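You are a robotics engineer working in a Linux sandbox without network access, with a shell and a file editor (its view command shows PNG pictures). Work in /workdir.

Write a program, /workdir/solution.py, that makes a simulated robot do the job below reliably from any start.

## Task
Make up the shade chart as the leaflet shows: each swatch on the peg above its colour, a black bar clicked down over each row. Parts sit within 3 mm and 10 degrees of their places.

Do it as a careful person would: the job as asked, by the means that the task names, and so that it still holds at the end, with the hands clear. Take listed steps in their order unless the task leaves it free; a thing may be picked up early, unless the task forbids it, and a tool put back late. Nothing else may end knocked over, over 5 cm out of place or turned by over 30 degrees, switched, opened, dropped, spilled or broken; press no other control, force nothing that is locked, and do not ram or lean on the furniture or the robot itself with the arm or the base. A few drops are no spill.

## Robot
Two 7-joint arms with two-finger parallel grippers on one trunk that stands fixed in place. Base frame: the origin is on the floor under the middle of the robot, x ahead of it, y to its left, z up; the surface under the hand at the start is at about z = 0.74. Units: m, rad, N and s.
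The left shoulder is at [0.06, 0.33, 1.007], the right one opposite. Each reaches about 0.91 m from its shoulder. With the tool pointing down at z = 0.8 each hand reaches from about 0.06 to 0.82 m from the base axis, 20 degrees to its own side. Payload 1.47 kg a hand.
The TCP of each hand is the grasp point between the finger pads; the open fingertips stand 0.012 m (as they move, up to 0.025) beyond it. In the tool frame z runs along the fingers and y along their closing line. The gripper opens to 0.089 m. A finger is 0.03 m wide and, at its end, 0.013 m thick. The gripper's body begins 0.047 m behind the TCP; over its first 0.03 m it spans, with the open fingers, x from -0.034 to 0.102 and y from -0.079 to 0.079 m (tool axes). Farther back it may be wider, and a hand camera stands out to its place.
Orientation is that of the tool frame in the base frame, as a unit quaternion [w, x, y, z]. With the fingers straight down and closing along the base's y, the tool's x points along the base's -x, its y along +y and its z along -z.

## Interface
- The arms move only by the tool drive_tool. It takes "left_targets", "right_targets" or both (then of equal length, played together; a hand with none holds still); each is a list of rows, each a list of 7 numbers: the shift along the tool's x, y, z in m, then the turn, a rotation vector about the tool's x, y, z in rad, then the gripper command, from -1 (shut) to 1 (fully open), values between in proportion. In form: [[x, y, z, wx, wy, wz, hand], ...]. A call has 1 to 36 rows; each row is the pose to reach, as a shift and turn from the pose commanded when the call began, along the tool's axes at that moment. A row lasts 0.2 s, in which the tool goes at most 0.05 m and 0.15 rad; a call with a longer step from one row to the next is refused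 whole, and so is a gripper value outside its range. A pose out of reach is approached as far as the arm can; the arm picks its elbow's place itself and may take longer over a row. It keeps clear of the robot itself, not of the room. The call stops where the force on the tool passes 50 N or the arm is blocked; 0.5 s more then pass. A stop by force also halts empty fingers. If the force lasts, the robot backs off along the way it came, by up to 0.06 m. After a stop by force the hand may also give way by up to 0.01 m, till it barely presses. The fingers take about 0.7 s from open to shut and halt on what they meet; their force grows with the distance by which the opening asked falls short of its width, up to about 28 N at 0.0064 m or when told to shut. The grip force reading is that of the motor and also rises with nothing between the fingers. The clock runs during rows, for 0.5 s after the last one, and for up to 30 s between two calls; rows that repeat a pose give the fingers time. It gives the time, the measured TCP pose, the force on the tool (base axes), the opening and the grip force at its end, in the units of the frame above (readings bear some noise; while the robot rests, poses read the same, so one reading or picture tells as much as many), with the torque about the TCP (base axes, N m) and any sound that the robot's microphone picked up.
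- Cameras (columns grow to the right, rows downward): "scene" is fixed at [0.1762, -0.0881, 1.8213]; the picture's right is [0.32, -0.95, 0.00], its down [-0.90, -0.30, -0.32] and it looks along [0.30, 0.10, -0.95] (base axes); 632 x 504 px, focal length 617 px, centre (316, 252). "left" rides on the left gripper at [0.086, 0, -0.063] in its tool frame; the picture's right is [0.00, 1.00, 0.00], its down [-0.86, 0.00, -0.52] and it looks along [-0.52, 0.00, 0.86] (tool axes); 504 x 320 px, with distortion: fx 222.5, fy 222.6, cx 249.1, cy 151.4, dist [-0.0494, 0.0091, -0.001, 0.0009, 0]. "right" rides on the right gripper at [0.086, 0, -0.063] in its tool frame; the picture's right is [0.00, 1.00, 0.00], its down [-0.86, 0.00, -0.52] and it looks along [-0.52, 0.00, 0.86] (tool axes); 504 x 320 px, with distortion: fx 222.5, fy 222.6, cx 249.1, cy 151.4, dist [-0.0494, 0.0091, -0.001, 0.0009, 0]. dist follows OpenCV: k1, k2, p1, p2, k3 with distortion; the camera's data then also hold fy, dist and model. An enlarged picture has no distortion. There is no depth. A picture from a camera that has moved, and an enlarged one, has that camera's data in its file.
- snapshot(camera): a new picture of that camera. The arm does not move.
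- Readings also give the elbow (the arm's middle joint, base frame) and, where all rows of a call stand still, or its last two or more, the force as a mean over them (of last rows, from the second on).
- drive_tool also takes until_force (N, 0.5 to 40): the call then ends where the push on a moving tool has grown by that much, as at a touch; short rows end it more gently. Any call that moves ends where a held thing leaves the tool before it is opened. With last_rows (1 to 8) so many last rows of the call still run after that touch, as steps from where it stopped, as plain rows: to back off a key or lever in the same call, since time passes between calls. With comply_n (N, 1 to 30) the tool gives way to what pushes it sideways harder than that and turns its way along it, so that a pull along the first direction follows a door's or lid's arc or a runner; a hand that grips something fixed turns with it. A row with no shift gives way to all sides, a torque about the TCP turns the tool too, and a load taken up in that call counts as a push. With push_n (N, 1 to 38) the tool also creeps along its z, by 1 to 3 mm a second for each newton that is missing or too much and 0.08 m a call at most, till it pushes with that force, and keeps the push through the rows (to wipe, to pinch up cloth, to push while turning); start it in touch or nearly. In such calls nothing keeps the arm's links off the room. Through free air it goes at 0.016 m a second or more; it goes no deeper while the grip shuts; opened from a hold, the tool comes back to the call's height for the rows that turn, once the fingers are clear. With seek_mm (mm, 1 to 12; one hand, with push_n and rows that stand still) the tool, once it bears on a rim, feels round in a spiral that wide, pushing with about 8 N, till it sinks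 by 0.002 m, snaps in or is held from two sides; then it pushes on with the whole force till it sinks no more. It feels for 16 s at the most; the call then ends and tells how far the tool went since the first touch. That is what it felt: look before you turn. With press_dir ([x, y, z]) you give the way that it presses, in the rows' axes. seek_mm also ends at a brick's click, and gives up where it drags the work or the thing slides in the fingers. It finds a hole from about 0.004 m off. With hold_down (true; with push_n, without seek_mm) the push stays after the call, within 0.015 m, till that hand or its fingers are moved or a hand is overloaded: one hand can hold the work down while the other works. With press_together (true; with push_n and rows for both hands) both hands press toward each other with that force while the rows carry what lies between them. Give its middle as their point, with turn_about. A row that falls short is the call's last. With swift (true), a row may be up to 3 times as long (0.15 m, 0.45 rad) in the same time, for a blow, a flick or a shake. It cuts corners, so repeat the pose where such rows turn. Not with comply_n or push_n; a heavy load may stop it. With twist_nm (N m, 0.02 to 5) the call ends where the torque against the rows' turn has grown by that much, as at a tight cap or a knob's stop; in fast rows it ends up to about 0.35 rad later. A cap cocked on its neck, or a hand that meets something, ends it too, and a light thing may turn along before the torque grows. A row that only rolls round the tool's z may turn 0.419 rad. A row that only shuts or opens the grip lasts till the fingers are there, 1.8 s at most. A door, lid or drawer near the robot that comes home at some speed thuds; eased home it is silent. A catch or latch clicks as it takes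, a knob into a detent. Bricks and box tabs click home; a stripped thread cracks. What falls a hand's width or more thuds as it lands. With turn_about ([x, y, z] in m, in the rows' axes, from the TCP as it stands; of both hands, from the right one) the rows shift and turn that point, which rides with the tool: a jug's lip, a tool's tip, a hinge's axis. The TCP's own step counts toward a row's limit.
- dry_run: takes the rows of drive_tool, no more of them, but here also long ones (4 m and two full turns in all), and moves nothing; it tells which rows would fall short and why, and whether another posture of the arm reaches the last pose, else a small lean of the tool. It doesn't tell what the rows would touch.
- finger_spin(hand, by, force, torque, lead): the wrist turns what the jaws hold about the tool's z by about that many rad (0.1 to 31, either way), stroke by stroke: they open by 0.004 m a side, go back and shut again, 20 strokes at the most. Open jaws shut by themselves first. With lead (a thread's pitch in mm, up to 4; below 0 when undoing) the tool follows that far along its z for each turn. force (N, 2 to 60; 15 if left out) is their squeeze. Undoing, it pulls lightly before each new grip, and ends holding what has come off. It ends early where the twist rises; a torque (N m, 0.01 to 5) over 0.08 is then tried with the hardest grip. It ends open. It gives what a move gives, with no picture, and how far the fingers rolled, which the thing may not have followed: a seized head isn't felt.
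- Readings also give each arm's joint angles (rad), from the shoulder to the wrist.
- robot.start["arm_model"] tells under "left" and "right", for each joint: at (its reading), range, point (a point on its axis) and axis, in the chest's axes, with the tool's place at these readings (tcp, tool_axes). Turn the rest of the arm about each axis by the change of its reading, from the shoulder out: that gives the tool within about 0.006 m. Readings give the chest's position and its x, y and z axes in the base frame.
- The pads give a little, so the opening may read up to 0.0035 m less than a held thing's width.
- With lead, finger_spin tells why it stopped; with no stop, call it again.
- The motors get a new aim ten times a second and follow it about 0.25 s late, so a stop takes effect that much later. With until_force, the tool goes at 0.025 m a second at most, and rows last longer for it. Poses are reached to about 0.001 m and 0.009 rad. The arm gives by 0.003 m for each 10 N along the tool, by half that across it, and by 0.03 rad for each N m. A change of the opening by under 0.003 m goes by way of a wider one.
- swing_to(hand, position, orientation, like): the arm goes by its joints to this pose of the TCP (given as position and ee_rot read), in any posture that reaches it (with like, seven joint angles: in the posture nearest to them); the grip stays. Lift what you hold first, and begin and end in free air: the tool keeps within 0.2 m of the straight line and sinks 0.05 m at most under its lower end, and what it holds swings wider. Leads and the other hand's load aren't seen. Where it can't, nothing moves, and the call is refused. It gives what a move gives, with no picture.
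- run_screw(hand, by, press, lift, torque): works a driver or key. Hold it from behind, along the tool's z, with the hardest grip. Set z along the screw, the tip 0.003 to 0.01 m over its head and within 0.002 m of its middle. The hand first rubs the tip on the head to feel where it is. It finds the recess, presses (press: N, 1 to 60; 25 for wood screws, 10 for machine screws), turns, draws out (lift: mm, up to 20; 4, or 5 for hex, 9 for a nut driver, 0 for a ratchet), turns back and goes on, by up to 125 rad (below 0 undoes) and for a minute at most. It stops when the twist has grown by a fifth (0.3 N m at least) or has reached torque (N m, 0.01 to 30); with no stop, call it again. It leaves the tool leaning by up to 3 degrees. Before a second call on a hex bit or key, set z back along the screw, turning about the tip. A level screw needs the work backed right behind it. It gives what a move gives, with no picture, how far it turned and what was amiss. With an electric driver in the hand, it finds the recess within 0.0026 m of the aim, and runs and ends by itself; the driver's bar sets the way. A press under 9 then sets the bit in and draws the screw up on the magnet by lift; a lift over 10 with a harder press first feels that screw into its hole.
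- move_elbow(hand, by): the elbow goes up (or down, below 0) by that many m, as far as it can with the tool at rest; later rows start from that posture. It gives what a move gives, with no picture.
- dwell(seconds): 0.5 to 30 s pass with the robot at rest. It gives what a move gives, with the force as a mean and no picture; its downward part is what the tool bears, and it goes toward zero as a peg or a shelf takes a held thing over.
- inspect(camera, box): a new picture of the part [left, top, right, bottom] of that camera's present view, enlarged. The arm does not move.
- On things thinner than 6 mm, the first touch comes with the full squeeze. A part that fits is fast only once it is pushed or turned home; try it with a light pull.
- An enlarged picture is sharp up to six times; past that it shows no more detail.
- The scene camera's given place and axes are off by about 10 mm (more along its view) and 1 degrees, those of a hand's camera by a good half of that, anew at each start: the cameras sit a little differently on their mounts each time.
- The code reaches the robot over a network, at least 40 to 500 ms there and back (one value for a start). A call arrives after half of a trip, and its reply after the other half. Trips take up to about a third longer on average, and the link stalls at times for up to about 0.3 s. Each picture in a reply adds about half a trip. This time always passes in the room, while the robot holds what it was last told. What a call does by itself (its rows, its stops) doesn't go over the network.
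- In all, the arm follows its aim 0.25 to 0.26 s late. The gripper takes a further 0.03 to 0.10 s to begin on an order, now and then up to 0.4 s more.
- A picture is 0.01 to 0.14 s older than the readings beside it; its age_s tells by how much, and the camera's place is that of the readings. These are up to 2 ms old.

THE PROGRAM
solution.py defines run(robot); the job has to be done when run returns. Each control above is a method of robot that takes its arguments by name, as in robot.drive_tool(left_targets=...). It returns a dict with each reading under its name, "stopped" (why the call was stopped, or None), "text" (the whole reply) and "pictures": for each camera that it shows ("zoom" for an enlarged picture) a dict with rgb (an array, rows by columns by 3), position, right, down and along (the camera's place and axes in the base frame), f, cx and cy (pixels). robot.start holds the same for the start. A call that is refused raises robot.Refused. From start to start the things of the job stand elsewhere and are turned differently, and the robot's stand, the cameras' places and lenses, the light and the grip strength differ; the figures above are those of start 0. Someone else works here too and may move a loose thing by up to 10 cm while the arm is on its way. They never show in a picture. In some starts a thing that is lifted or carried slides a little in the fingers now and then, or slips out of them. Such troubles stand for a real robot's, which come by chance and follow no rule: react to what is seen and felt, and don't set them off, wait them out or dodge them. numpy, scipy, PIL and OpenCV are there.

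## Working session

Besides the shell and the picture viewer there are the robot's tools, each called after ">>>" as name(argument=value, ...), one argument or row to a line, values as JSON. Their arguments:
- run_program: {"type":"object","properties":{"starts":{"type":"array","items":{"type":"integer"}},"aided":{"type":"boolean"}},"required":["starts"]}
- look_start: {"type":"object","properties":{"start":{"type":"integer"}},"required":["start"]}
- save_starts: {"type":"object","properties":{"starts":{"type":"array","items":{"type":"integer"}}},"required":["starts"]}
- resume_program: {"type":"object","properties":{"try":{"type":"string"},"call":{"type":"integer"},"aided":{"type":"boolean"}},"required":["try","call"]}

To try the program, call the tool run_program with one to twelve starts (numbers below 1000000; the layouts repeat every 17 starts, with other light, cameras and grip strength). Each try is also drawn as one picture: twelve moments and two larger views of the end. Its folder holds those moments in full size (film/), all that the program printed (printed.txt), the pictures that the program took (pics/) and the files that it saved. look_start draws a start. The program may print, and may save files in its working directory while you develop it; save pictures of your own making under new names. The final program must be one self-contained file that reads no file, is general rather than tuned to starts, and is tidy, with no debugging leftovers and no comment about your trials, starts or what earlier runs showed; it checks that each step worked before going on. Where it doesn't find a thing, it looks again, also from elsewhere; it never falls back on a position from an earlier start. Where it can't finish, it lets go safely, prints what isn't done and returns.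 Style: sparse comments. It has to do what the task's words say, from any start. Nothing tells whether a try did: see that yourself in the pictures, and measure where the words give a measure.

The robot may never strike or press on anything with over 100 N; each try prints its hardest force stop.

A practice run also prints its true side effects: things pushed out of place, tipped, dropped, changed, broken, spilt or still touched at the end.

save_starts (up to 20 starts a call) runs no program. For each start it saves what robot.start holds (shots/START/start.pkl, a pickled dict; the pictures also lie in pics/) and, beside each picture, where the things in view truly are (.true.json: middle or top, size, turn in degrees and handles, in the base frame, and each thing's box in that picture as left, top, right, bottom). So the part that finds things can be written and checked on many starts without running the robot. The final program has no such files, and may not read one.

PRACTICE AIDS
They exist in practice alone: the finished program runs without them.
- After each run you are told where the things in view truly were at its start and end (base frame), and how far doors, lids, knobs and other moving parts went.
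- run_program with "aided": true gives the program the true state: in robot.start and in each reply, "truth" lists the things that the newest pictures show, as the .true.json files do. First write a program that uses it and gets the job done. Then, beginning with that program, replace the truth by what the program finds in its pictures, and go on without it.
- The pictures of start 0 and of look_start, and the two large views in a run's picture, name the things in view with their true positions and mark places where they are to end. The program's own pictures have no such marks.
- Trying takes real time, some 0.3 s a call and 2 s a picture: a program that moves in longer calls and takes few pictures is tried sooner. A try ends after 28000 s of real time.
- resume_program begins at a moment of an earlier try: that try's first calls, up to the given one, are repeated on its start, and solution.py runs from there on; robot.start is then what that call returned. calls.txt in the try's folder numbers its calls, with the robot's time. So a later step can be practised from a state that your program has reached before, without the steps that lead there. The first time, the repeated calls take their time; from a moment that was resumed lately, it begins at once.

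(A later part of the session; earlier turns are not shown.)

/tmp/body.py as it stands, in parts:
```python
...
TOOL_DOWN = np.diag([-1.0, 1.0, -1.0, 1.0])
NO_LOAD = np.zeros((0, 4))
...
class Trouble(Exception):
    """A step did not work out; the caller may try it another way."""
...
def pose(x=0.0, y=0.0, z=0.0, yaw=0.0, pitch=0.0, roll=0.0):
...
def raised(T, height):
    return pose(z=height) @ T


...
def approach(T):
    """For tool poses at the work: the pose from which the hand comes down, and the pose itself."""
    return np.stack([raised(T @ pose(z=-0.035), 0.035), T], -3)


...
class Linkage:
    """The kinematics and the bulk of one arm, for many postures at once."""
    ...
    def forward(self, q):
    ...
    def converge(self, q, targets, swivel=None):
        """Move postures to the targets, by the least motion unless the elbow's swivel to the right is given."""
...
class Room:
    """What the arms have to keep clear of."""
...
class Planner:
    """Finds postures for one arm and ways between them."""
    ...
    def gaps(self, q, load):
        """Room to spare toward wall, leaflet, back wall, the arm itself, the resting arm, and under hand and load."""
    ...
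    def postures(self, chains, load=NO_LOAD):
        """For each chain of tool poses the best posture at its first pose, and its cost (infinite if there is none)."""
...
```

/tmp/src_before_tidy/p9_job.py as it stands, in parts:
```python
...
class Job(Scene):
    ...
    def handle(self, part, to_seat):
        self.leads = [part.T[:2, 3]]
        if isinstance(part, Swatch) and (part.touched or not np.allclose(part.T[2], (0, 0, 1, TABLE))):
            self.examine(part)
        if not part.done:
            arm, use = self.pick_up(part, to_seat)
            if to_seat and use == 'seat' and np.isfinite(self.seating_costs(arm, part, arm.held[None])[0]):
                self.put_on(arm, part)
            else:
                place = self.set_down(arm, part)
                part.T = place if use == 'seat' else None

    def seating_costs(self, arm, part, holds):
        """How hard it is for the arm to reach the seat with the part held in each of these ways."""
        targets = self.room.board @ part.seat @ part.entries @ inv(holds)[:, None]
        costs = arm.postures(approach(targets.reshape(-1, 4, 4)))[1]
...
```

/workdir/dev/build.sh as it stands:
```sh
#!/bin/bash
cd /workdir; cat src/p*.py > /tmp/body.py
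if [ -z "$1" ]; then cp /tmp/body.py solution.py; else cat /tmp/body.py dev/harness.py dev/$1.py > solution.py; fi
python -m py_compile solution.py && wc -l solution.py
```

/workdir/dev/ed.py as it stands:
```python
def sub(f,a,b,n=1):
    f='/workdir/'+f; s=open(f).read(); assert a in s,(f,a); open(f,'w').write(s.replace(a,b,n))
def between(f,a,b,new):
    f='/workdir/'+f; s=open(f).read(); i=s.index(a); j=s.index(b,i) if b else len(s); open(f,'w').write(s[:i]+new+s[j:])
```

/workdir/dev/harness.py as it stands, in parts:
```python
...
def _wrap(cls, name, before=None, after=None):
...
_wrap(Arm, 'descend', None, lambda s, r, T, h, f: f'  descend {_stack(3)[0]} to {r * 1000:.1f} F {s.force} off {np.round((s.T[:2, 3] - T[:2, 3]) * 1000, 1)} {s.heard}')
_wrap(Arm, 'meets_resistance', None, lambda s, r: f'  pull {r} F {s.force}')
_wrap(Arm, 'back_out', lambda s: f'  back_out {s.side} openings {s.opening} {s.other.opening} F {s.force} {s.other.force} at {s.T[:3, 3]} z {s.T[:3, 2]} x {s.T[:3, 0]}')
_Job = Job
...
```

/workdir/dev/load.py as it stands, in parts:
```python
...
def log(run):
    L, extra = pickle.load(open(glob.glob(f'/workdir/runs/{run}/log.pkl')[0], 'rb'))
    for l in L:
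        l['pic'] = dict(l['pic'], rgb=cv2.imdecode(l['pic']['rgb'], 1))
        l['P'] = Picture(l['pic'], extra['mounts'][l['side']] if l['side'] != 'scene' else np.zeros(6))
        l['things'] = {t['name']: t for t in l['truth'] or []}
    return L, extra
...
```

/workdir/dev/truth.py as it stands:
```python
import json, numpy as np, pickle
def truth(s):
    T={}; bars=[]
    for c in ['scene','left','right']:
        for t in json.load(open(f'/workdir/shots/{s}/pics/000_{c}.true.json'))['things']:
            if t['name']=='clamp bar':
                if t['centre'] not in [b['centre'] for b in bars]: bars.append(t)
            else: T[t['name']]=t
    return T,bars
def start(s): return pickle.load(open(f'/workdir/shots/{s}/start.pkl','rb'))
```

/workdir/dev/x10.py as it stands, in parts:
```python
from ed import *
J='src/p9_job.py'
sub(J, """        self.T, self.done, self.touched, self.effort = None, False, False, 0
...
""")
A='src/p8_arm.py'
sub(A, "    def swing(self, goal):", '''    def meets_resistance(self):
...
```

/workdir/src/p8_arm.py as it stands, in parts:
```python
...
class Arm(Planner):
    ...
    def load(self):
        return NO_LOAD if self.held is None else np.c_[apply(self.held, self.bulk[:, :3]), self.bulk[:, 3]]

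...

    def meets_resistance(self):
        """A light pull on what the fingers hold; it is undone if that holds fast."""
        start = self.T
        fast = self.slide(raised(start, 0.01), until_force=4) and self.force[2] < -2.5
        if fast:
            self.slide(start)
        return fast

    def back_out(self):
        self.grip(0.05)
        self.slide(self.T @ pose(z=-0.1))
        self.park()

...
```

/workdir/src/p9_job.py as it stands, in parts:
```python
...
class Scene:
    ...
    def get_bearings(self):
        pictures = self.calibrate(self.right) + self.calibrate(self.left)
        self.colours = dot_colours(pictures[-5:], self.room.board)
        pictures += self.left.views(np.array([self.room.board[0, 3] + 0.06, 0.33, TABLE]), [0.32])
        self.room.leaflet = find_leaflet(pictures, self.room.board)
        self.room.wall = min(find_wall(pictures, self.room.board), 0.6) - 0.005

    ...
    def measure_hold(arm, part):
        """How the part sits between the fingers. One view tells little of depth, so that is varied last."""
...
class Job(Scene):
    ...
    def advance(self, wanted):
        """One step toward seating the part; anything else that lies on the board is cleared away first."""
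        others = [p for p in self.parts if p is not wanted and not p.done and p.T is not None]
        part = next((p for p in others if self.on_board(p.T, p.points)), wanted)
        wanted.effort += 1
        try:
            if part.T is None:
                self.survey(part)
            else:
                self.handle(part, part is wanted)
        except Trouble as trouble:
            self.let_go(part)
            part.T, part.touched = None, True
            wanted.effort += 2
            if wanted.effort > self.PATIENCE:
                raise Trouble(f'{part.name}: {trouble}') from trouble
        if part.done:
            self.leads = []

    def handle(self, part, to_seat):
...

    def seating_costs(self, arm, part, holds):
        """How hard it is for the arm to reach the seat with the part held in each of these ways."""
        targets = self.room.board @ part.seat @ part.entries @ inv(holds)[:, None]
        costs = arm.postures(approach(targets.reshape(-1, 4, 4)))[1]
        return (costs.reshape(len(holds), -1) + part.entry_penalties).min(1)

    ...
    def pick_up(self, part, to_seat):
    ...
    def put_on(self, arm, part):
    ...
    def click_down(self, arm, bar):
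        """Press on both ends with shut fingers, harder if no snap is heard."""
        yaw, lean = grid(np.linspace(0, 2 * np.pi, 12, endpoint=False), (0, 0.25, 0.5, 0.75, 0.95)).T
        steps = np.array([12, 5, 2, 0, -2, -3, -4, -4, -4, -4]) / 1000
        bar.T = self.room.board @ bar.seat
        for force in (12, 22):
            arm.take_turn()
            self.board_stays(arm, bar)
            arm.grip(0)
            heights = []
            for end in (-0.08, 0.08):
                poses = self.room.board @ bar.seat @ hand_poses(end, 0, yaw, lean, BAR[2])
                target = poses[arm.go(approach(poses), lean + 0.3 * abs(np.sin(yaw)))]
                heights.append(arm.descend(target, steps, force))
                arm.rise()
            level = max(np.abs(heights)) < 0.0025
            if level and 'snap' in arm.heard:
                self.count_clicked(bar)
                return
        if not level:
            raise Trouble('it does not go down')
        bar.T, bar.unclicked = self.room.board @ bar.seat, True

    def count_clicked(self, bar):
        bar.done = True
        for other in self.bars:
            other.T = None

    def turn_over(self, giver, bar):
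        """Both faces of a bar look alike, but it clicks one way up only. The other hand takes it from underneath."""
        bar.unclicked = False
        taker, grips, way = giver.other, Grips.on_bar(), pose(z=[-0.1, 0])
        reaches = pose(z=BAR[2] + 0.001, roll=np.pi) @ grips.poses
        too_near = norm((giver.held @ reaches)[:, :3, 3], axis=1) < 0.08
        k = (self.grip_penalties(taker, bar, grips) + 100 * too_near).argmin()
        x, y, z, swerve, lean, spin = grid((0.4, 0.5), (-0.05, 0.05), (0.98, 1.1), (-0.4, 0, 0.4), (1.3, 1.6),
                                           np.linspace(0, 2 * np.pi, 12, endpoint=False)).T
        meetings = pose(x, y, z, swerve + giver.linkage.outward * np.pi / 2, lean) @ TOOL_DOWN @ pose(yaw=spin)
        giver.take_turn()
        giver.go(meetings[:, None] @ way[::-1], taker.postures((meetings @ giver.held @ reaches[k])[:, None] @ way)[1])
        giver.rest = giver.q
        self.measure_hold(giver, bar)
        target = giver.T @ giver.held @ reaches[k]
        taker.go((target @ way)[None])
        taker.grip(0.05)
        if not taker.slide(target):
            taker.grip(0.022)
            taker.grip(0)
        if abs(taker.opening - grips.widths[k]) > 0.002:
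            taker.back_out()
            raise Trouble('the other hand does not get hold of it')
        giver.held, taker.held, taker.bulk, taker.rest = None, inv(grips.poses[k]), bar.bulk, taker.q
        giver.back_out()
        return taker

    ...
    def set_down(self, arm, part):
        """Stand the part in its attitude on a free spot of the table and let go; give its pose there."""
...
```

```bash
cd /workdir; grep -v "match<review\|follow_board\|fit examine\|fit_bar<find" runs/031_start12/debug.txt | cut -c1-250
```

```text
[12 p4] cal right [-0.0051  0.0026 -0.0034 -0.0001 -0.0017  0.0149] board [ 0.5186 -0.0902  0.7537] -0.018 true shade d [-0.5 -1.8  0. ] yaw 0.0 tilt 0
[23 p9] cal left [ 0.0021  0.0001 -0.0043  0.0026  0.0079 -0.0076] board [ 0.5171 -0.091   0.7538] -0.017 true shade d [ 0.9 -0.9  0. ] yaw -0.0 tilt 0
[25 p10] wall 0.502 leaflet [ 0.7882 -0.0524  0.74  ] 0.03
[25 p10] === bar 1 effort 0 t=81.1
[25 p10] survey leads []
[36 p15] surveyed bar 1:[ 0.693 -0.419  0.739] bar 2:[ 0.475 -0.315  0.749] bar 3:[ 0.471 -0.273  0.749]
[36 p15] --- done False
[36 p15] === bar 1 effort 1 t=107.9
[36 p15] handle bar 1 to_seat True at [ 0.6933 -0.4193  0.7392] up [ 0.0026 -0.002   1.    ]
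[36 p15] chose right seat least penalty 0.0
[38 p16]   fit fit_bar<match q 0.86 shift [ 0.5 -0.2  1.9] [-0.  -0.5 -0. ] true clamp d [-1.6 -1.1 -1.6] yaw -0.4 tilt 0
[43 p16]   descend pick_up to 0.0 F [-0.6  0.2 -0.2] off [-0.   0.2] 
[44 p16] picked right seat opening 0.014 held [-39.8  -0.   26.6] lean 0 cam side 1.0
[44 p16] turn_over
[52 p17]   fit measure_hold<turn_over q 0.73 shift [-1.3 -0.4  2.8] [ 0.   4.  -0.3] true clamp d [-0.5  0.4 -3.6] yaw 15.4 tilt 91
[57 p17]   back_out right openings 0.014 0.014 F [-0.9  0.  -0.4] [ 0.7 -0.3 -0.8] at [ 0.5002 -0.0502  1.0998] z [-0.004   0.9995  0.03  ] x [ 0.0021 -0.03    0.9995]
[61 p17] put_on
[61 p17] hover_over_seat
[67 p18]   descend hover_over_seat to 22.5 F [0.3 0.2 0.4] off [-0.2 -0.5] 
[69 p20]   fit measure_hold<hover_over_seat q 0.65 shift [-1.9 -0.3 -5.1] [-0.   7.4  0.2] true clamp d [-0.4  0.3 10.4] yaw -0.3 tilt 177
[76 p20]   descend put_on to -0.9 F [ 1.8  1.6 -0.4] off [-0.7  0.3] 
[79 p20] click_down
[92 p21]   descend click_down to -0.5 F [-2.8  3.  12.7] off [ 0.4 -0.3] 
[103 p21]   descend click_down to -0.4 F [-4.3  2.2 13.9] off [ 0.1 -0.2] 
[119 p22]   descend click_down to -0.4 F [-5.3  3.7 15.5] off [ 0.4 -0.4] 
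[132 p22]   descend click_down to -0.4 F [-8.5  5.8 20.6] off [ 0.6 -0.3] 
[134 p22] --- done False
[134 p22] === bar 1 effort 2 t=261.6
[134 p22] handle bar 1 to_seat True at [ 0.6212 -0.0925  0.7658] up [0. 0. 1.]
[134 p22] chose left seat least penalty 0.0
[137 p23]   fit fit_bar<match q 0.85 shift [-0.4  0.1  0.1] [ 0.  -0.1  0. ] true clamp d [-1.1 -0.9  0.6] yaw -0.0 tilt 180
[142 p23]   descend pick_up to -0.7 F [0.1 0.2 0.2] off [-0.5 -0.5] 
[143 p23] picked left seat opening 0.0141 held [-39.9  -0.   26.4] lean 0 cam side 1.0
[144 p23]   pull False F [ 0.4 -1.2 -0.1]
[144 p23] turn_over
[150 p24]   fit measure_hold<turn_over q 0.69 shift [ 0.8 -0.6  1.7] [ 0.   2.5 -0.1] true clamp d [-2.   1.  -1.8] yaw -2.1 tilt 105
[155 p24]   back_out left openings 0.0141 0.0141 F [-0.5  0.2  0.5] [ 0.1 -0.9  1.5] at [0.5001 0.0504 0.9806] z [-0.0048 -0.965  -0.2623] x [-1.      0.0036  0.0048]
[159 p24] put_on
[159 p24] hover_over_seat
[166 p25]   descend hover_over_seat to 21.4 F [ 0.2 -0.7 -0.3] off [-0.7 -0.3] 
[168 p27]   fit measure_hold<hover_over_seat q 0.88 shift [-4.4  0.6 -3.8] [ 0.   5.5 -0.1] true clamp d [ 1.  -0.2  8.3] yaw 0.3 tilt 3
[175 p27]   descend put_on to -0.9 F [ 0.3 -0.2  0.4] off [0.1 0.1] 
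[178 p27] click_down
[187 p28] NOTE drive_tool ['drive', 'slide', 'descend'] ['heard: snap'] 
[189 p28]   descend click_down to -0.2 F [-7.  -3.9 14.6] off [0.7 0.3] heard: snap
[200 p28]   descend click_down to -0.3 F [-6.8 -3.8 15. ] off [0.1 0.2] heard: snap
[202 p28] --- done True
[202 p28] === bar 2 effort 0 t=365.1
[202 p28] survey leads []
[213 p33] surveyed bar 2:[ 0.471 -0.273  0.75 ] bar 3:[ 0.475 -0.315  0.749]
[213 p33] --- done False
[213 p33] === bar 2 effort 1 t=383.9
[213 p33] handle bar 2 to_seat True at [ 0.4713 -0.2729  0.7496] up [0.0005 0.0024 1.    ]
[213 p33] chose right seat least penalty 0.0
[215 p34]   fit fit_bar<match q 0.89 shift [ 0.2 -0.2 -0.3] [0. 0. 0.] true clamp d [-0.6 -0.9  0.2] yaw -0.4 tilt 0
[220 p34]   descend pick_up to 0.1 F [-0.2 -0.3  0.4] off [-0.2 -0.6] heard: snap
[221 p34] picked right seat opening 0.014 held [-39.7  -0.   26.8] lean 0 cam side 1.0
[221 p34] turn_over
[229 p35]   fit measure_hold<turn_over q 0.73 shift [-0.4  0.4  2.2] [-0.   3.2  0.1] true clamp d [ 0.3 -0.4 -2. ] yaw 3.6 tilt 91
[234 p35]   back_out right openings 0.014 0.014 F [0.1 1.4 0.1] [-1.4 -0.2  1.1] at [ 0.5007 -0.0506  0.9795] z [-0.0009  0.9995  0.0305] x [-0.8652  0.0145 -0.5013]
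[238 p35] put_on
[238 p35] hover_over_seat
[244 p36]   descend hover_over_seat to 19.9 F [ 0.4  0.2 -0.9] off [-0.3 -0.7] 
[246 p38]   fit measure_hold<hover_over_seat q 0.68 shift [-1.   0.  -2.5] [ 0.   3.6 -0.3] true clamp d [ 0.8 -0.5  6.4] yaw 0.2 tilt 177
[253 p38]   descend put_on to -0.5 F [ 2.2 -0.8  0.5] off [0.1 0.3] 
[256 p38] click_down
[268 p39]   descend click_down to -0.3 F [-3.6  3.  12.9] off [ 0.4 -0.4] 
[279 p39]   descend click_down to -0.3 F [-5.6  2.9 14.2] off [0.6 0. ] 
[295 p40]   descend click_down to -0.4 F [-3.7  4.3 17.9] off [ 0.6 -0.4] 
[308 p40]   descend click_down to -0.5 F [-6.   0.8 20.3] off [ 0.6 -0.8] 
[310 p40] --- done False
[310 p40] === bar 2 effort 2 t=532.7
[310 p40] handle bar 2 to_seat True at [ 0.5348 -0.0911  0.7658] up [0. 0. 1.]
[310 p40] chose left seat least penalty 0.0
[313 p41]   fit fit_bar<match q 0.91 shift [ 0.  -0.8 -0.8] [ 0.  -0.6  0. ] true clamp d [ 0.1 -0.4  1.5] yaw -0.1 tilt 180
[318 p41]   descend pick_up to -0.3 F [ 0.9 -0.1 -0.3] off [0.8 0.3] 
[319 p41] picked left seat opening 0.0142 held [-39.8   0.   26.4] lean 1 cam side -1.0
[320 p41]   pull False F [-0.7  0.2 -0.5]
[320 p41] turn_over
[327 p42]   fit measure_hold<turn_over q 0.90 shift [ 0.3 -0.6 -0.7] [-0.   1.1  0.1] true clamp d [-0.9 -0.1  2.4] yaw -0.1 tilt 106
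[332 p42]   back_out left openings 0.0142 0.0137 F [-0.7 -0.5 -0.8] [ 0.4 -1.8  1.2] at [ 0.4003 -0.0503  1.0999] z [ 0.0022 -0.9639 -0.2662] x [ 0.8642  0.1358 -0.4845]
[335 p42] put_on
[335 p42] hover_over_seat
[342 p43]   descend hover_over_seat to 20.5 F [0.4 0.1 0.3] off [0.9 1.5] 
[344 p45]   fit measure_hold<hover_over_seat q 0.71 shift [-1.4  0.6  2.3] [ 0.   3.2 -0. ] true clamp d [-0.2  0.1 -2.1] yaw 0.2 tilt 1
[349 p45]   descend put_on to 7.5 F [0.3 0.1 0.5] off [0.8 0.5] 
[352 p45] NOTE drive_tool ['drive', 'slide', 'descend'] ['heard: snap'] 
[352 p45]   descend put_on to 1.2 F [0.4 0.5 0.8] off [-0. -0.] heard: snap
[355 p45] click_down
[366 p46]   descend click_down to -0.3 F [-5.5 -5.5 16.5] off [ 0.7 -0.4] heard: snap
[377 p46]   descend click_down to -0.3 F [-3.1 -4.9 14.1] off [ 0.9 -0.2] heard: snap
[379 p46] --- done True
[379 p46] === bar 3 effort 0 t=633.2
[379 p46] survey leads []
[390 p51] surveyed bar 3:[ 0.475 -0.315  0.749]
[390 p51] --- done False
[390 p51] === bar 3 effort 1 t=651.6
[390 p51] handle bar 3 to_seat True at [ 0.4754 -0.3147  0.749 ] up [-0.0012  0.005   1.    ]
[390 p51] chose right seat least penalty 0.0
[392 p52]   fit fit_bar<match q 0.92 shift [-0.3 -0.1 -0.2] [ 0.   0.4 -0. ] true clamp d [-0.2 -1.2  0.7] yaw -0.3 tilt 0
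[397 p52]   descend pick_up to 0.2 F [-0.3 -0.3  0. ] off [0.4 0.4] heard: snap
[398 p52] picked right seat opening 0.014 held [-40.3  -0.   27. ] lean 1 cam side 1.0
[398 p52] put_on
[398 p52] hover_over_seat
[403 p53]   descend hover_over_seat to 21.8 F [ 0.8  0.  -0.3] off [-0.  -0.1] 
[405 p55]   fit measure_hold<hover_over_seat q 0.96 shift [ 0.5 -0.5 -0.4] [-0.  -0.6 -0.1] true clamp d [-1.5  0.7  1.5] yaw 0.3 tilt 1
[412 p55] NOTE drive_tool ['drive', 'slide', 'descend'] ['heard: snap'] 
[412 p55]   descend put_on to -1.0 F [ 0.5 -0.5 -1.7] off [-0.3  0. ] heard: snap
[415 p55] click_down
[426 p56]   descend click_down to -0.3 F [-5.8 -4.8 20.7] off [ 0.2 -0.5] heard: snap
[436 p56]   descend click_down to -0.2 F [-1.4 -2.6 14.1] off [0.4 0. ] heard: snap
[438 p56] --- done True
[438 p56] === bar 3 effort 2 t=744.1
[438 p56] handle bar 3 to_seat True at [ 0.45   -0.0892  0.7658] up [0. 0. 1.]
[438 p56] chose right seat least penalty 0.0
[441 p57]   fit fit_bar<match q 0.88 shift [-0.4 -0.4 -0.5] [ 0.  -0.   0.1] true clamp d [-1.4  0.4  1.2] yaw -0.1 tilt 0
[446 p57]   descend pick_up to -0.1 F [0.8 0.7 0.4] off [ 0.5 -0.3] heard: snap
[447 p57] picked right seat opening 0.0142 held [-39.4  -0.   25.7] lean 0 cam side 1.0
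[448 p57]   pull False F [-1.5 -0.4  0.7]
[448 p57] put_on
[448 p57] hover_over_seat
[449 p57] NOTE drive_tool ['drive', 'slide', 'rise'] ['heard: pop'] 
[453 p58]   descend hover_over_seat to 22.1 F [-0.3 -1.1 -0.1] off [0.2 0. ] heard: pop
[455 p60]   fit measure_hold<hover_over_seat q 0.95 shift [ 0.5 -0.5  0.4] [ 0.   0.5 -0.1] true clamp d [-0.9  0.5  1.2] yaw 0.1 tilt 0
[462 p60] NOTE drive_tool ['drive', 'slide', 'descend'] ['heard: snap'] 
[462 p60]   descend put_on to -0.4 F [ 0.6  3.1 -0.5] off [-0.1  0.4] heard: popheard: snap
[465 p60] click_down
[476 p61]   descend click_down to -0.2 F [-3.4 -4.4 19.3] off [1.  0.3] heard: popheard: snap
[486 p61]   descend click_down to -0.4 F [-1.2 -6.9 14.9] off [ 1.2 -0.5] heard: popheard: snap
[488 p61] --- done True
```

```bash
cd /workdir; export OPENBLAS_NUM_THREADS=1; cat > dev/x11.py <<'E'
from ed import *
J='src/p9_job.py'
between(J, "        if part.done:\n            return\n", "    def seating_costs", '''        if not part.done:
            arm, use = self.pick_up(part, to_seat)
            if part.unclicked:
                arm = self.turn_over(arm, part)
            if to_seat and use == 'seat' and np.isfinite(self.seating_costs(arm, part, arm.held[None])[0]):
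                self.put_on(arm, part)
            else:
                place = self.set_down(arm, part)
                part.T = place if use == 'seat' else None

''')
between(J, "            level = max(np.abs(heights))", "    def turn_over", '''            level = max(np.abs(heights)) < 0.0025
            if level and 'snap' in arm.heard:
                bar.done = True
                for other in self.bars:
                    other.T = None
                return
        if not level:
            raise Trouble('it does not go down')
        bar.T, bar.unclicked = self.room.board @ bar.seat, True

''')
sub(J, "        giver.rest = giver.q\n        self.measure_hold(giver, bar)\n        target = giver.T @ giver.held @ reaches[k]\n", "        giver.rest, target = giver.q, giver.T @ giver.held @ reaches[k]\n")
between('src/p8_arm.py', "    def meets_resistance", "    def back_out", "")
sub('dev/harness.py', "_wrap(Arm, 'meets_resistance', None, lambda s, r: f'  pull {r} F {s.force}')\n", "")
E
cd dev; python x11.py; cat > x12.py <<'E'
from load import *
run=sys.argv[1]; L,e=pickle.load(open(f'/workdir/runs/{run}/log.pkl','rb')); st=start(int(run.split('start')[1])%17)
room=Room(**e['room']); K={s:Linkage(st,s) for s in ('left','right')}
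for m in e['moves']:
    if not int(sys.argv[2])<=m['n']<=int(sys.argv[3]): continue
    side=m['kw'].get('hand') or ('left' if 'left_targets' in m['kw'] else 'right'); k=K[side]
    q0,q1=(np.array(m[w][side+'_joint angles']) for w in ('before','after'))
    if m['name']=='swing_to': print(m['n'],side,'swing',q1.round(2),'off like',(q1-m['kw']['like']).round(2)); continue
    T0,T1=k.forward(np.array([q0,q1]))[0]; q=q0[None]
    for u in np.linspace(0,1,5)[1:]:
        M=T1.copy(); M[:3,3]=T0[:3,3]*(1-u)+u*T1[:3,3]; q,_=k.converge(q,M[None])
    el=k.forward(np.array([q0,q1,q[0]]))[1][:,3]
    print(m['n'],side,m['stack'][2][:7],'rows',len(m['kw'][side+'_targets']),'dt %.1f'%(m['after']['time']-m['before']['time']),'move',((T1[:3,3]-T0[:3,3])*1000).round(),'elbow',((el[1]-el[0])*1000).round(),'vs pred',((el[1]-el[2])*1000).round(),(q1-q[0]).round(2))
E
python x12.py 031_start12 134 200
```

```text
134 left slide rows 3 dt 1.4 move [ 0.  1. 58.] elbow [-9.  6. 17.] vs pred [-1. -2. -1.] [ 0.01  0.   -0.02 -0.    0.02  0.   -0.01]
135 left grip rows 1 dt 3.9 move [-0. -0.  0.] elbow [ 1.  0. -1.] vs pred [0. 0. 0.] [-0. -0.  0.  0. -0. -0.  0.]
136 left swing [ 0.82  0.9  -0.4   1.07  0.33  1.24  2.  ] off like [ 0.    0.   -0.01 -0.    0.01  0.   -0.  ]
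138 left grip rows 1 dt 2.1 move [0. 0. 0.] elbow [0. 0. 0.] vs pred [0. 0. 0.] [0. 0. 0. 0. 0. 0. 0.]
139 left slide rows 2 dt 2.8 move [ -1.  -2. -49.] elbow [  4.  -7. -14.] vs pred [0. 0. 0.] [-0. -0.  0.  0. -0. -0.  0.]
140 left slide rows 1 dt 1.3 move [  1.   3. -13.] elbow [ 2. -1. -5.] vs pred [0. 0. 0.] [-0. -0.  0.  0. -0. -0.  0.]
141 left slide rows 1 dt 1.0 move [-1. -4. -3.] elbow [-1. -2. -1.] vs pred [0. 0. 0.] [-0. -0.  0.  0. -0. -0.  0.]
142 left slide rows 1 dt 0.9 move [-1.  0. -4.] elbow [ 1.  1. -1.] vs pred [0. 0. 0.] [-0. -0.  0.  0. -0. -0.  0.]
143 left grip rows 1 dt 1.4 move [2. 1. 0.] elbow [0. 0. 0.] vs pred [0. 0. 0.] [-0. -0.  0.  0. -0. -0.  0.]
144 left slide rows 1 dt 1.3 move [-1. -3. 10.] elbow [-1.  1.  2.] vs pred [0. 0. 0.] [-0. -0.  0.  0. -0. -0.  0.]
145 left slide rows 1 dt 2.6 move [ 1.  1. 19.] elbow [-1.  3.  6.] vs pred [0. 0. 0.] [-0. -0.  0.  0. -0. -0.  0.]
146 left slide rows 2 dt 1.4 move [ 0.  3. 41.] elbow [-4.  6. 13.] vs pred [0. 0. 0.] [-0. -0.  0.  0. -0. -0.  0.]
147 left swing [ 0.91  0.69 -0.6   1.46  0.74  1.32  2.13] off like [-0.03 -0.01  0.05  0.   -0.03 -0.02  0.01]
148 left swing [ 1.06  0.51 -0.88  1.84  1.2   1.44  2.25] off like [-0.01 -0.01  0.02  0.   -0.01 -0.    0.  ]
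149 left swing [ 1.14  0.3  -1.08  2.22  1.62  1.52  2.37] off like [-0.07 -0.04  0.08 -0.   -0.02 -0.03 -0.  ]
151 right swing [-0.39  0.82  0.45  1.8   1.45  1.58 -0.98] off like [-0.02  0.01  0.02 -0.   -0.02 -0.01  0.01]
152 right grip rows 1 dt 1.0 move [ 0. -0.  1.] elbow [-0.  0.  0.] vs pred [0. 0. 0.] [ 0. -0. -0. -0.  0.  0. -0.]
153 right slide rows 5 dt 1.8 move [-5. 98. 25.] elbow [ 2. 36.  8.] vs pred [ 0. -0. -0.] [-0.  0.  0. -0. -0. -0. -0.]
154 right grip rows 1 dt 1.2 move [ 0. -0.  1.] elbow [-0.  0.  0.] vs pred [-0.  0.  0.] [ 0. -0. -0.  0.  0.  0.  0.]
155 right grip rows 1 dt 1.2 move [ 1. -1. -0.] elbow [-0. -0.  0.] vs pred [ 0. -0. -0.] [-0.  0.  0. -0. -0. -0. -0.]
156 left grip rows 1 dt 1.4 move [-0. -1.  0.] elbow [-1.  1.  1.] vs pred [0. 0. 0.] [-0. -0.  0. -0. -0. -0. -0.]
157 left slide rows 4 dt 1.6 move [ 0. 96. 27.] elbow [ 0. 32.  7.] vs pred [-0.  1.  0.] [-0. -0.  0.  0. -0. -0.  0.]
158 left swing [-0.32 -0.48  0.19  2.13  0.39  1.7   2.59] off like [ 0.01  0.   -0.01  0.   -0.   -0.    0.  ]
159 left swing [-0.61 -0.8   0.43  2.24  0.31  1.65  2.87] off like [-0. -0. -0.  0.  0. -0.  0.]
160 right swing [-0.21  0.74  0.51  1.71  1.22  1.32 -1.  ] off like [-0.01 -0.    0.01  0.   -0.   -0.01 -0.  ]
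161 right swing [-0.13  0.7   0.45  1.6   0.87  1.25 -1.  ] off like [ 0.01 -0.   -0.02 -0.01  0.01  0.01 -0.  ]
162 right swing [-0.08  0.66  0.42  1.5   0.5   1.15 -1.  ] off like [ 0.    0.   -0.   -0.01  0.    0.01 -0.  ]
163 right swing [ 0.02  0.67  0.44  1.48  0.08  1.11 -0.96] off like [ 0.01 -0.01 -0.01  0.    0.01 -0.   -0.01]
164 right swing [ 0.1   0.69  0.49  1.45 -0.34  1.08 -0.9 ] off like [ 0.   -0.   -0.    0.    0.   -0.01  0.  ]
166 right slide rows 2 dt 3.6 move [ -0.   1. -47.] elbow [ 12.   3. -15.] vs pred [-0.  0.  0.] [ 0. -0. -0.  0.  0. -0. -0.]
169 right slide rows 1 dt 2.6 move [ 1. -3. -2.] elbow [ 2. 15. -7.] vs pred [-0.  0.  0.] [ 0. -0. -0.  0.  0. -0. -0.]
170 right slide rows 1 dt 1.0 move [-1.  0. -6.] elbow [ 1.  0. -2.] vs pred [-0.  0.  0.] [ 0. -0. -0.  0.  0. -0. -0.]
171 right slide rows 1 dt 1.0 move [-1.  1. -4.] elbow [ 1.  1. -1.] vs pred [ 0. -0. -0.] [-0.  0.  0. -0. -0.  0.  0.]
172 right slide rows 1 dt 1.0 move [ 2.  0. -3.] elbow [ 1.  1. -2.] vs pred [-0.  0.  0.] [ 0. -0. -0.  0.  0. -0. -0.]
173 right slide rows 1 dt 1.1 move [ 0. -1. -3.] elbow [ 1.  0. -1.] vs pred [-0.  0.  0.] [ 0. -0. -0.  0.  0. -0. -0.]
174 right slide rows 1 dt 1.0 move [-1.  1. -3.] elbow [ 0. -1.  0.] vs pred [ 0. -0. -0.] [-0.  0.  0. -0. -0.  0.  0.]
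175 right slide rows 1 dt 1.0 move [-0.  0. -3.] elbow [ 1.  1. -1.] vs pred [-0.  0.  0.] [ 0. -0. -0.  0.  0. -0. -0.]
176 right grip rows 1 dt 1.1 move [ 1. -1.  0.] elbow [ 0. -0.  0.] vs pred [ 0. -0. -0.] [-0.  0.  0. -0. -0.  0.  0.]
177 right slide rows 1 dt 1.0 move [-1.  0. 20.] elbow [-6. -1.  8.] vs pred [-0.  0.  0.] [ 0. -0. -0.  0.  0. -0. -0.]
178 right slide rows 2 dt 1.2 move [ 1.  2. 48.] elbow [-14. -16.  21.] vs pred [-0.  1.  0.] [ 0.   -0.   -0.01  0.    0.   -0.   -0.  ]
179 right grip rows 1 dt 1.7 move [1. 0. 1.] elbow [0. 0. 0.] vs pred [ 0. -0. -0.] [-0.  0.  0. -0. -0.  0.  0.]
181 right grip rows 1 dt 2.5 move [0. 0. 0.] elbow [0. 0. 0.] vs pred [0. 0. 0.] [0. 0. 0. 0. 0. 0. 0.]
182 right swing [-0.21  0.54  0.58  1.69 -0.34  1.01 -1.06] off like [ 0.02 -0.01 -0.03  0.    0.02 -0.01 -0.01]
183 right slide rows 3 dt 3.2 move [ -2.   0. -59.] elbow [ 19.  -0. -17.] vs pred [-0.  1.  0.] [ 0. -0. -0.  0.  0. -0. -0.]
184 right slide rows 1 dt 1.1 move [ 1.  0. -8.] elbow [ 5.  1. -5.] vs pred [ 0. -0. -0.] [-0.  0.  0. -0. -0.  0.  0.]
185 right slide rows 1 dt 1.2 move [-1.  1. -3.] elbow [ 0.  0. -0.] vs pred [-0.  0.  0.] [ 0. -0. -0.  0.  0. -0. -0.]
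186 right slide rows 1 dt 1.0 move [ 0.  0. -0.] elbow [0. 0. 0.] vs pred [ 0. -0. -0.] [-0.  0.  0. -0. -0.  0.  0.]
187 right slide rows 1 dt 1.0 move [-0. -0. -2.] elbow [ 1. -0. -1.] vs pred [-0.  0.  0.] [ 0. -0. -0.  0.  0. -0. -0.]
188 right slide rows 1 dt 1.0 move [ 1. -1.  1.] elbow [-0. -0.  0.] vs pred [-0.  0.  0.] [ 0. -0. -0.  0.  0. -0. -0.]
189 right slide rows 1 dt 1.0 move [1. 1. 0.] elbow [ 1.  0. -1.] vs pred [ 0. -0. -0.] [-0.  0.  0. -0. -0.  0.  0.]
190 right slide rows 1 dt 1.8 move [-0.  1. 14.] elbow [-5.  0.  5.] vs pred [-0.  0.  0.] [ 0. -0. -0.  0.  0. -0. -0.]
191 right slide rows 3 dt 2.2 move [ 0. -2. 54.] elbow [-19.   1.  17.] vs pred [-0.  1.  0.] [ 0. -0. -0.  0.  0. -0. -0.]
192 right swing [ 0.2   0.75  0.46  1.31 -0.34  1.15 -0.86] off like [-0.01  0.    0.01  0.   -0.   -0.    0.  ]
193 right slide rows 3 dt 3.1 move [ -0.  -1. -56.] elbow [ 11.   2. -16.] vs pred [-0.  0.  0.] [ 0. -0. -0.  0.  0. -0. -0.]
194 right slide rows 1 dt 1.3 move [  0.   1. -10.] elbow [ 2.  3. -4.] vs pred [-0.  0.  0.] [ 0. -0. -0.  0.  0. -0. -0.]
195 right slide rows 1 dt 1.0 move [-1.  1. -2.] elbow [ 0.  1. -1.] vs pred [-0.  0.  0.] [ 0. -0. -0.  0.  0. -0. -0.]
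196 right slide rows 1 dt 1.0 move [ 0. -1. -3.] elbow [ 1. -1. -0.] vs pred [ 0. -0. -0.] [-0.  0.  0. -0. -0.  0.  0.]
197 right slide rows 1 dt 1.0 move [ 1. -1.  0.] elbow [ 0. -0. -0.] vs pred [-0.  0.  0.] [ 0. -0. -0.  0.  0. -0. -0.]
198 right slide rows 1 dt 1.2 move [0. 0. 1.] elbow [ 0.  1. -0.] vs pred [ 0. -0. -0.] [-0.  0.  0. -0. -0.  0.  0.]
199 right slide rows 1 dt 0.9 move [-1.  1. -1.] elbow [ 0.  1. -1.] vs pred [-0.  0.  0.] [ 0. -0. -0.  0.  0. -0. -0.]
200 right slide rows 1 dt 1.0 move [ 1. -0.  1.] elbow [ 0. -0. -0.] vs pred [-0.  0.  0.] [ 0. -0. -0.  0.  0. -0. -0.]
```

```bash
cd /workdir; export OPENBLAS_NUM_THREADS=1; cd dev; python x12.py 031_start12 0 500 | grep -v "swing" | grep -v "vs pred \[ *-\?[01]\. *-\?[01]\. *-\?[01]\.\]" | cut -c1-200; cat > x13.py <<'E'
from load import *
L,e=log('030_start63'); room=Room(**e['room']); st=start(12)
pl=Planner(st,'left',room); pr=Planner(st,'right',room); pl.other=pr; pr.other=pl
pr.rest=pr.postures((pose(0.36,-0.46,1.0)@TOOL_DOWN)[None,None])[0][0]
T=L[27]['T']; print(room.wall,T)
low=raised(T,-0.035)@pose(z=0.035)
q,c=pl.postures(approach(low)[None]); print(q,c,pl.gaps(q,NO_LOAD)[1])
for t in (low,raised(low,0.02),T):
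    q,g=pl.linkage.converge(q,t[None]); print(q,pl.gaps(q,NO_LOAD)[1])
E
python x13.py; cd ..; cat > dev/e14.py <<'E'

def experiment(robot):
    job = Job(robot); job.get_bearings()
    for k in (2, 7, 9, 0):
        while not job.swatches[k].done and job.swatches[k].effort < 3: job.advance(job.swatches[k])
E
dev/build.sh e14
```

```text
94 left slide rows 3 dt 1.6 move [-4.  8. 60.] elbow [-11.   7.  30.] vs pred [-2. -2. -1.] [ 0.02  0.   -0.03 -0.    0.03  0.01 -0.01]
117 left slide rows 1 dt 1.0 move [-0.  0. -1.] elbow [-2. -3. -1.] vs pred [-2. -3. -1.] [ 0.02  0.01 -0.04 -0.    0.04  0.01 -0.02]
134 left slide rows 3 dt 1.4 move [ 0.  1. 58.] elbow [-9.  6. 17.] vs pred [-1. -2. -1.] [ 0.01  0.   -0.02 -0.    0.02  0.   -0.01]
217 right slide rows 3 dt 3.0 move [  0.   0. -51.] elbow [ 31. -16. -18.] vs pred [-0.  2.  1.] [ 0.01 -0.01 -0.01  0.    0.01 -0.   -0.01]
223 right slide rows 2 dt 1.2 move [-0.  0. 50.] elbow [-31.  17.  18.] vs pred [ 0. -2. -1.] [-0.01  0.01  0.01 -0.   -0.01  0.    0.01]
236 right slide rows 5 dt 1.7 move [  0. -99.  -2.] elbow [-15. -22.   1.] vs pred [0. 2. 1.] [ 0.01 -0.   -0.02 -0.    0.    0.01 -0.  ]
272 left slide rows 3 dt 3.1 move [  0.  -1. -59.] elbow [ 14. -15. -19.] vs pred [1. 2. 1.] [-0.01 -0.    0.02  0.   -0.01 -0.    0.01]
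280 left slide rows 1 dt 1.2 move [-2.  2. 12.] elbow [-5.  1.  4.] vs pred [-2. -3. -1.] [ 0.02  0.01 -0.02 -0.    0.02  0.   -0.01]
281 left slide rows 3 dt 1.4 move [ 2.  1. 56.] elbow [-10.  17.  18.] vs pred [1. 2. 1.] [-0.01 -0.    0.02  0.   -0.01 -0.    0.01]
299 left slide rows 3 dt 3.1 move [ -0.   1. -58.] elbow [ 12. -13. -16.] vs pred [1. 2. 1.] [-0.01 -0.    0.02  0.   -0.01 -0.    0.01]
305 left slide rows 1 dt 1.3 move [-0.  1. -0.] elbow [-3. -3. -0.] vs pred [-2. -3. -1.] [ 0.02  0.01 -0.03 -0.    0.02  0.   -0.01]
310 left slide rows 3 dt 1.4 move [-0. -1. 60.] elbow [-11.  17.  19.] vs pred [1. 2. 1.] [-0.01 -0.    0.02  0.   -0.01 -0.    0.01]
322 left slide rows 2 dt 1.2 move [-2.  0. 41.] elbow [-6.  6. 13.] vs pred [-2. -2. -1.] [ 0.02  0.01 -0.03 -0.    0.02  0.   -0.01]
342 right slide rows 2 dt 3.6 move [  1.   1. -50.] elbow [ 28.  -4. -18.] vs pred [ 1. -2. -1.] [-0.01  0.    0.01 -0.   -0.01  0.    0.01]
355 right slide rows 2 dt 1.2 move [-0.  1. 48.] elbow [-28.  -3.  18.] vs pred [-1.  2.  1.] [ 0.02 -0.01 -0.02  0.    0.01 -0.   -0.01]
368 right slide rows 3 dt 1.4 move [-0.  0. 55.] elbow [-28.   4.  17.] vs pred [ 1. -2. -1.] [-0.02  0.01  0.02 -0.   -0.01  0.    0.01]
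394 right slide rows 3 dt 3.1 move [ -1.   0. -50.] elbow [ 29. -18. -18.] vs pred [-0.  2.  1.] [ 0.01 -0.01 -0.01  0.    0.01 -0.   -0.01]
395 right slide rows 1 dt 2.0 move [ -0.  -2. -11.] elbow [ 7. -7. -6.] vs pred [ 0. -3. -1.] [-0.01  0.01  0.02 -0.   -0.02  0.01  0.01]
420 right slide rows 3 dt 3.2 move [  1.   0. -58.] elbow [ 38.   1. -13.] vs pred [ 2. -5. -2.] [-0.02 -0.02  0.02 -0.   -0.03  0.01  0.02]
424 right slide rows 1 dt 1.0 move [ 0. -0. -1.] elbow [-1.  2.  1.] vs pred [-1.  4.  1.] [ 0.01  0.01 -0.01  0.    0.02 -0.01 -0.01]
437 right slide rows 1 dt 1.1 move [-1. -2. 13.] elbow [-5. -6.  4.] vs pred [ 2. -3. -1.] [-0.02  0.01  0.02 -0.   -0.02  0.01  0.01]
470 right slide rows 3 dt 3.2 move [ -1.  -0. -58.] elbow [ 37.   1. -12.] vs pred [ 2. -5. -2.] [-0.02 -0.02  0.02 -0.   -0.03  0.01  0.02]
477 right slide rows 1 dt 0.9 move [-2. -0. 13.] elbow [-14.   7.   8.] vs pred [-2.  4.  1.] [ 0.01  0.02 -0.01  0.    0.02 -0.01 -0.02]
478 right slide rows 3 dt 1.4 move [ 2. -1. 55.] elbow [-37.   4.  13.] vs pred [ 3. -6. -2.] [ 0.01 -0.02 -0.01 -0.   -0.03  0.01  0.02]
488 right slide rows 3 dt 1.4 move [ 1.  2. 57.] elbow [-28.  -6.  17.] vs pred [ 2. -2. -1.] [-0.02  0.01  0.02 -0.   -0.01  0.    0.01]
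0.4960000000000001 [[ 0.0508 -0.9987 -0.0037  0.3604]
 [-0.9879 -0.0508  0.1466  0.1612]
 [-0.1466 -0.0037 -0.9892  0.8384]
 [ 0.      0.      0.      1.    ]]
[[-0.5639 -0.3339  1.1558  2.5868  0.2564  0.7943 -1.1512]] [0.0512] [[0.1041 0.3379 0.5462 0.1535 0.3878 0.049  0.042 ]]
[[-1.2667 -0.2167  1.8737  2.6396  0.174   0.531  -1.0693]] [[ 0.1041  0.3029  0.5462  0.1443  0.3912  0.037  -0.0276]]
[[-0.9447 -0.1251  1.5224  2.6369  0.0059  0.594  -0.9527]] [[ 0.0918  0.3129  0.5462  0.1476  0.3905  0.049  -0.0076]]
[[-0.4393 -0.2652  1.0267  2.5906  0.148   0.7791 -1.0675]] [[0.0966 0.3378 0.5461 0.1596 0.3878 0.049  0.042 ]]
1666 solution.py
```

>>> run_program(
  starts=[63],
  aided=true,
)

```text
start 63: the program ran to its end; ended at 248 s after 151 calls; force stops 0; side effects: none; picture: runs/032_start63/film.png
truly, at the start (base frame, m): shade board middle [0.518, -0.092, 0.759], turned -91.0 degrees; black swatch middle [0.443, 0.177, 0.746], turned 49.0 degrees; brown swatch middle [0.689, 0.352, 0.746], turned -60.0 degrees; beige swatch middle [0.361, 0.141, 0.746], turned 2.0 degrees; white swatch middle [0.53, 0.094, 0.746], turned 145.0 degrees; red swatch middle [0.723, 0.144, 0.746], turned 170.0 degrees; orange swatch middle [0.561, 0.372, 0.746], turned 121.0 degrees; yellow swatch middle [0.553, 0.191, 0.746], turned -6.0 degrees; pink swatch middle [0.465, 0.089, 0.746], turned 12.0 degrees; purple swatch middle [0.62, 0.072, 0.746], turned -87.0 degrees; blue swatch middle [0.412, 0.373, 0.746], turned -114.0 degrees; green swatch middle [0.721, 0.074, 0.746], turned -85.0 degrees; grey swatch middle [0.743, 0.235, 0.746], turned 165.0 degrees; clamp bar middle [0.471, -0.274, 0.754], turned 5.0 degrees; clamp bar middle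 [0.475, -0.316, 0.754], turned 5.0 degrees; clamp bar middle [0.693, -0.421, 0.744], turned 30.0 degrees
truly, at the end (base frame, m): shade board middle [0.518, -0.092, 0.759], turned -91.0 degrees; black swatch middle [0.601, -0.024, 0.76], turned -91.0 degrees; brown swatch middle [0.689, 0.352, 0.746], turned -60.0 degrees; beige swatch middle [0.598, -0.115, 0.76], turned -92.0 degrees; white swatch middle [0.53, 0.094, 0.746], turned 145.0 degrees; red swatch middle [0.723, 0.144, 0.746], turned 170.0 degrees; orange swatch middle [0.561, 0.372, 0.746], turned 121.0 degrees; yellow swatch middle [0.553, 0.191, 0.746], turned -6.0 degrees; pink swatch middle [0.511, -0.161, 0.76], turned -91.0 degrees; purple swatch middle [0.62, 0.072, 0.746], turned -87.0 degrees; blue swatch middle [0.427, -0.067, 0.76], turned -91.0 degrees; green swatch middle [0.721, 0.074, 0.746], turned -85.0 degrees; grey swatch middle [0.743, 0.235, 0.746], turned 165.0 degrees; clamp bar middle [0.471, -0.274, 0.754], turned 5.0 degrees; clamp bar middle [0.475, -0.316, 0.754], turned 5.0 degrees; clamp bar middle [0.693, -0.421, 0.744], turned 30.0 degrees
t 247.7 cpu 60 calls 151 pics 37 effort 1 0 2 0 0 0 0 1 0 1 0 0 0 0 0 []
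```

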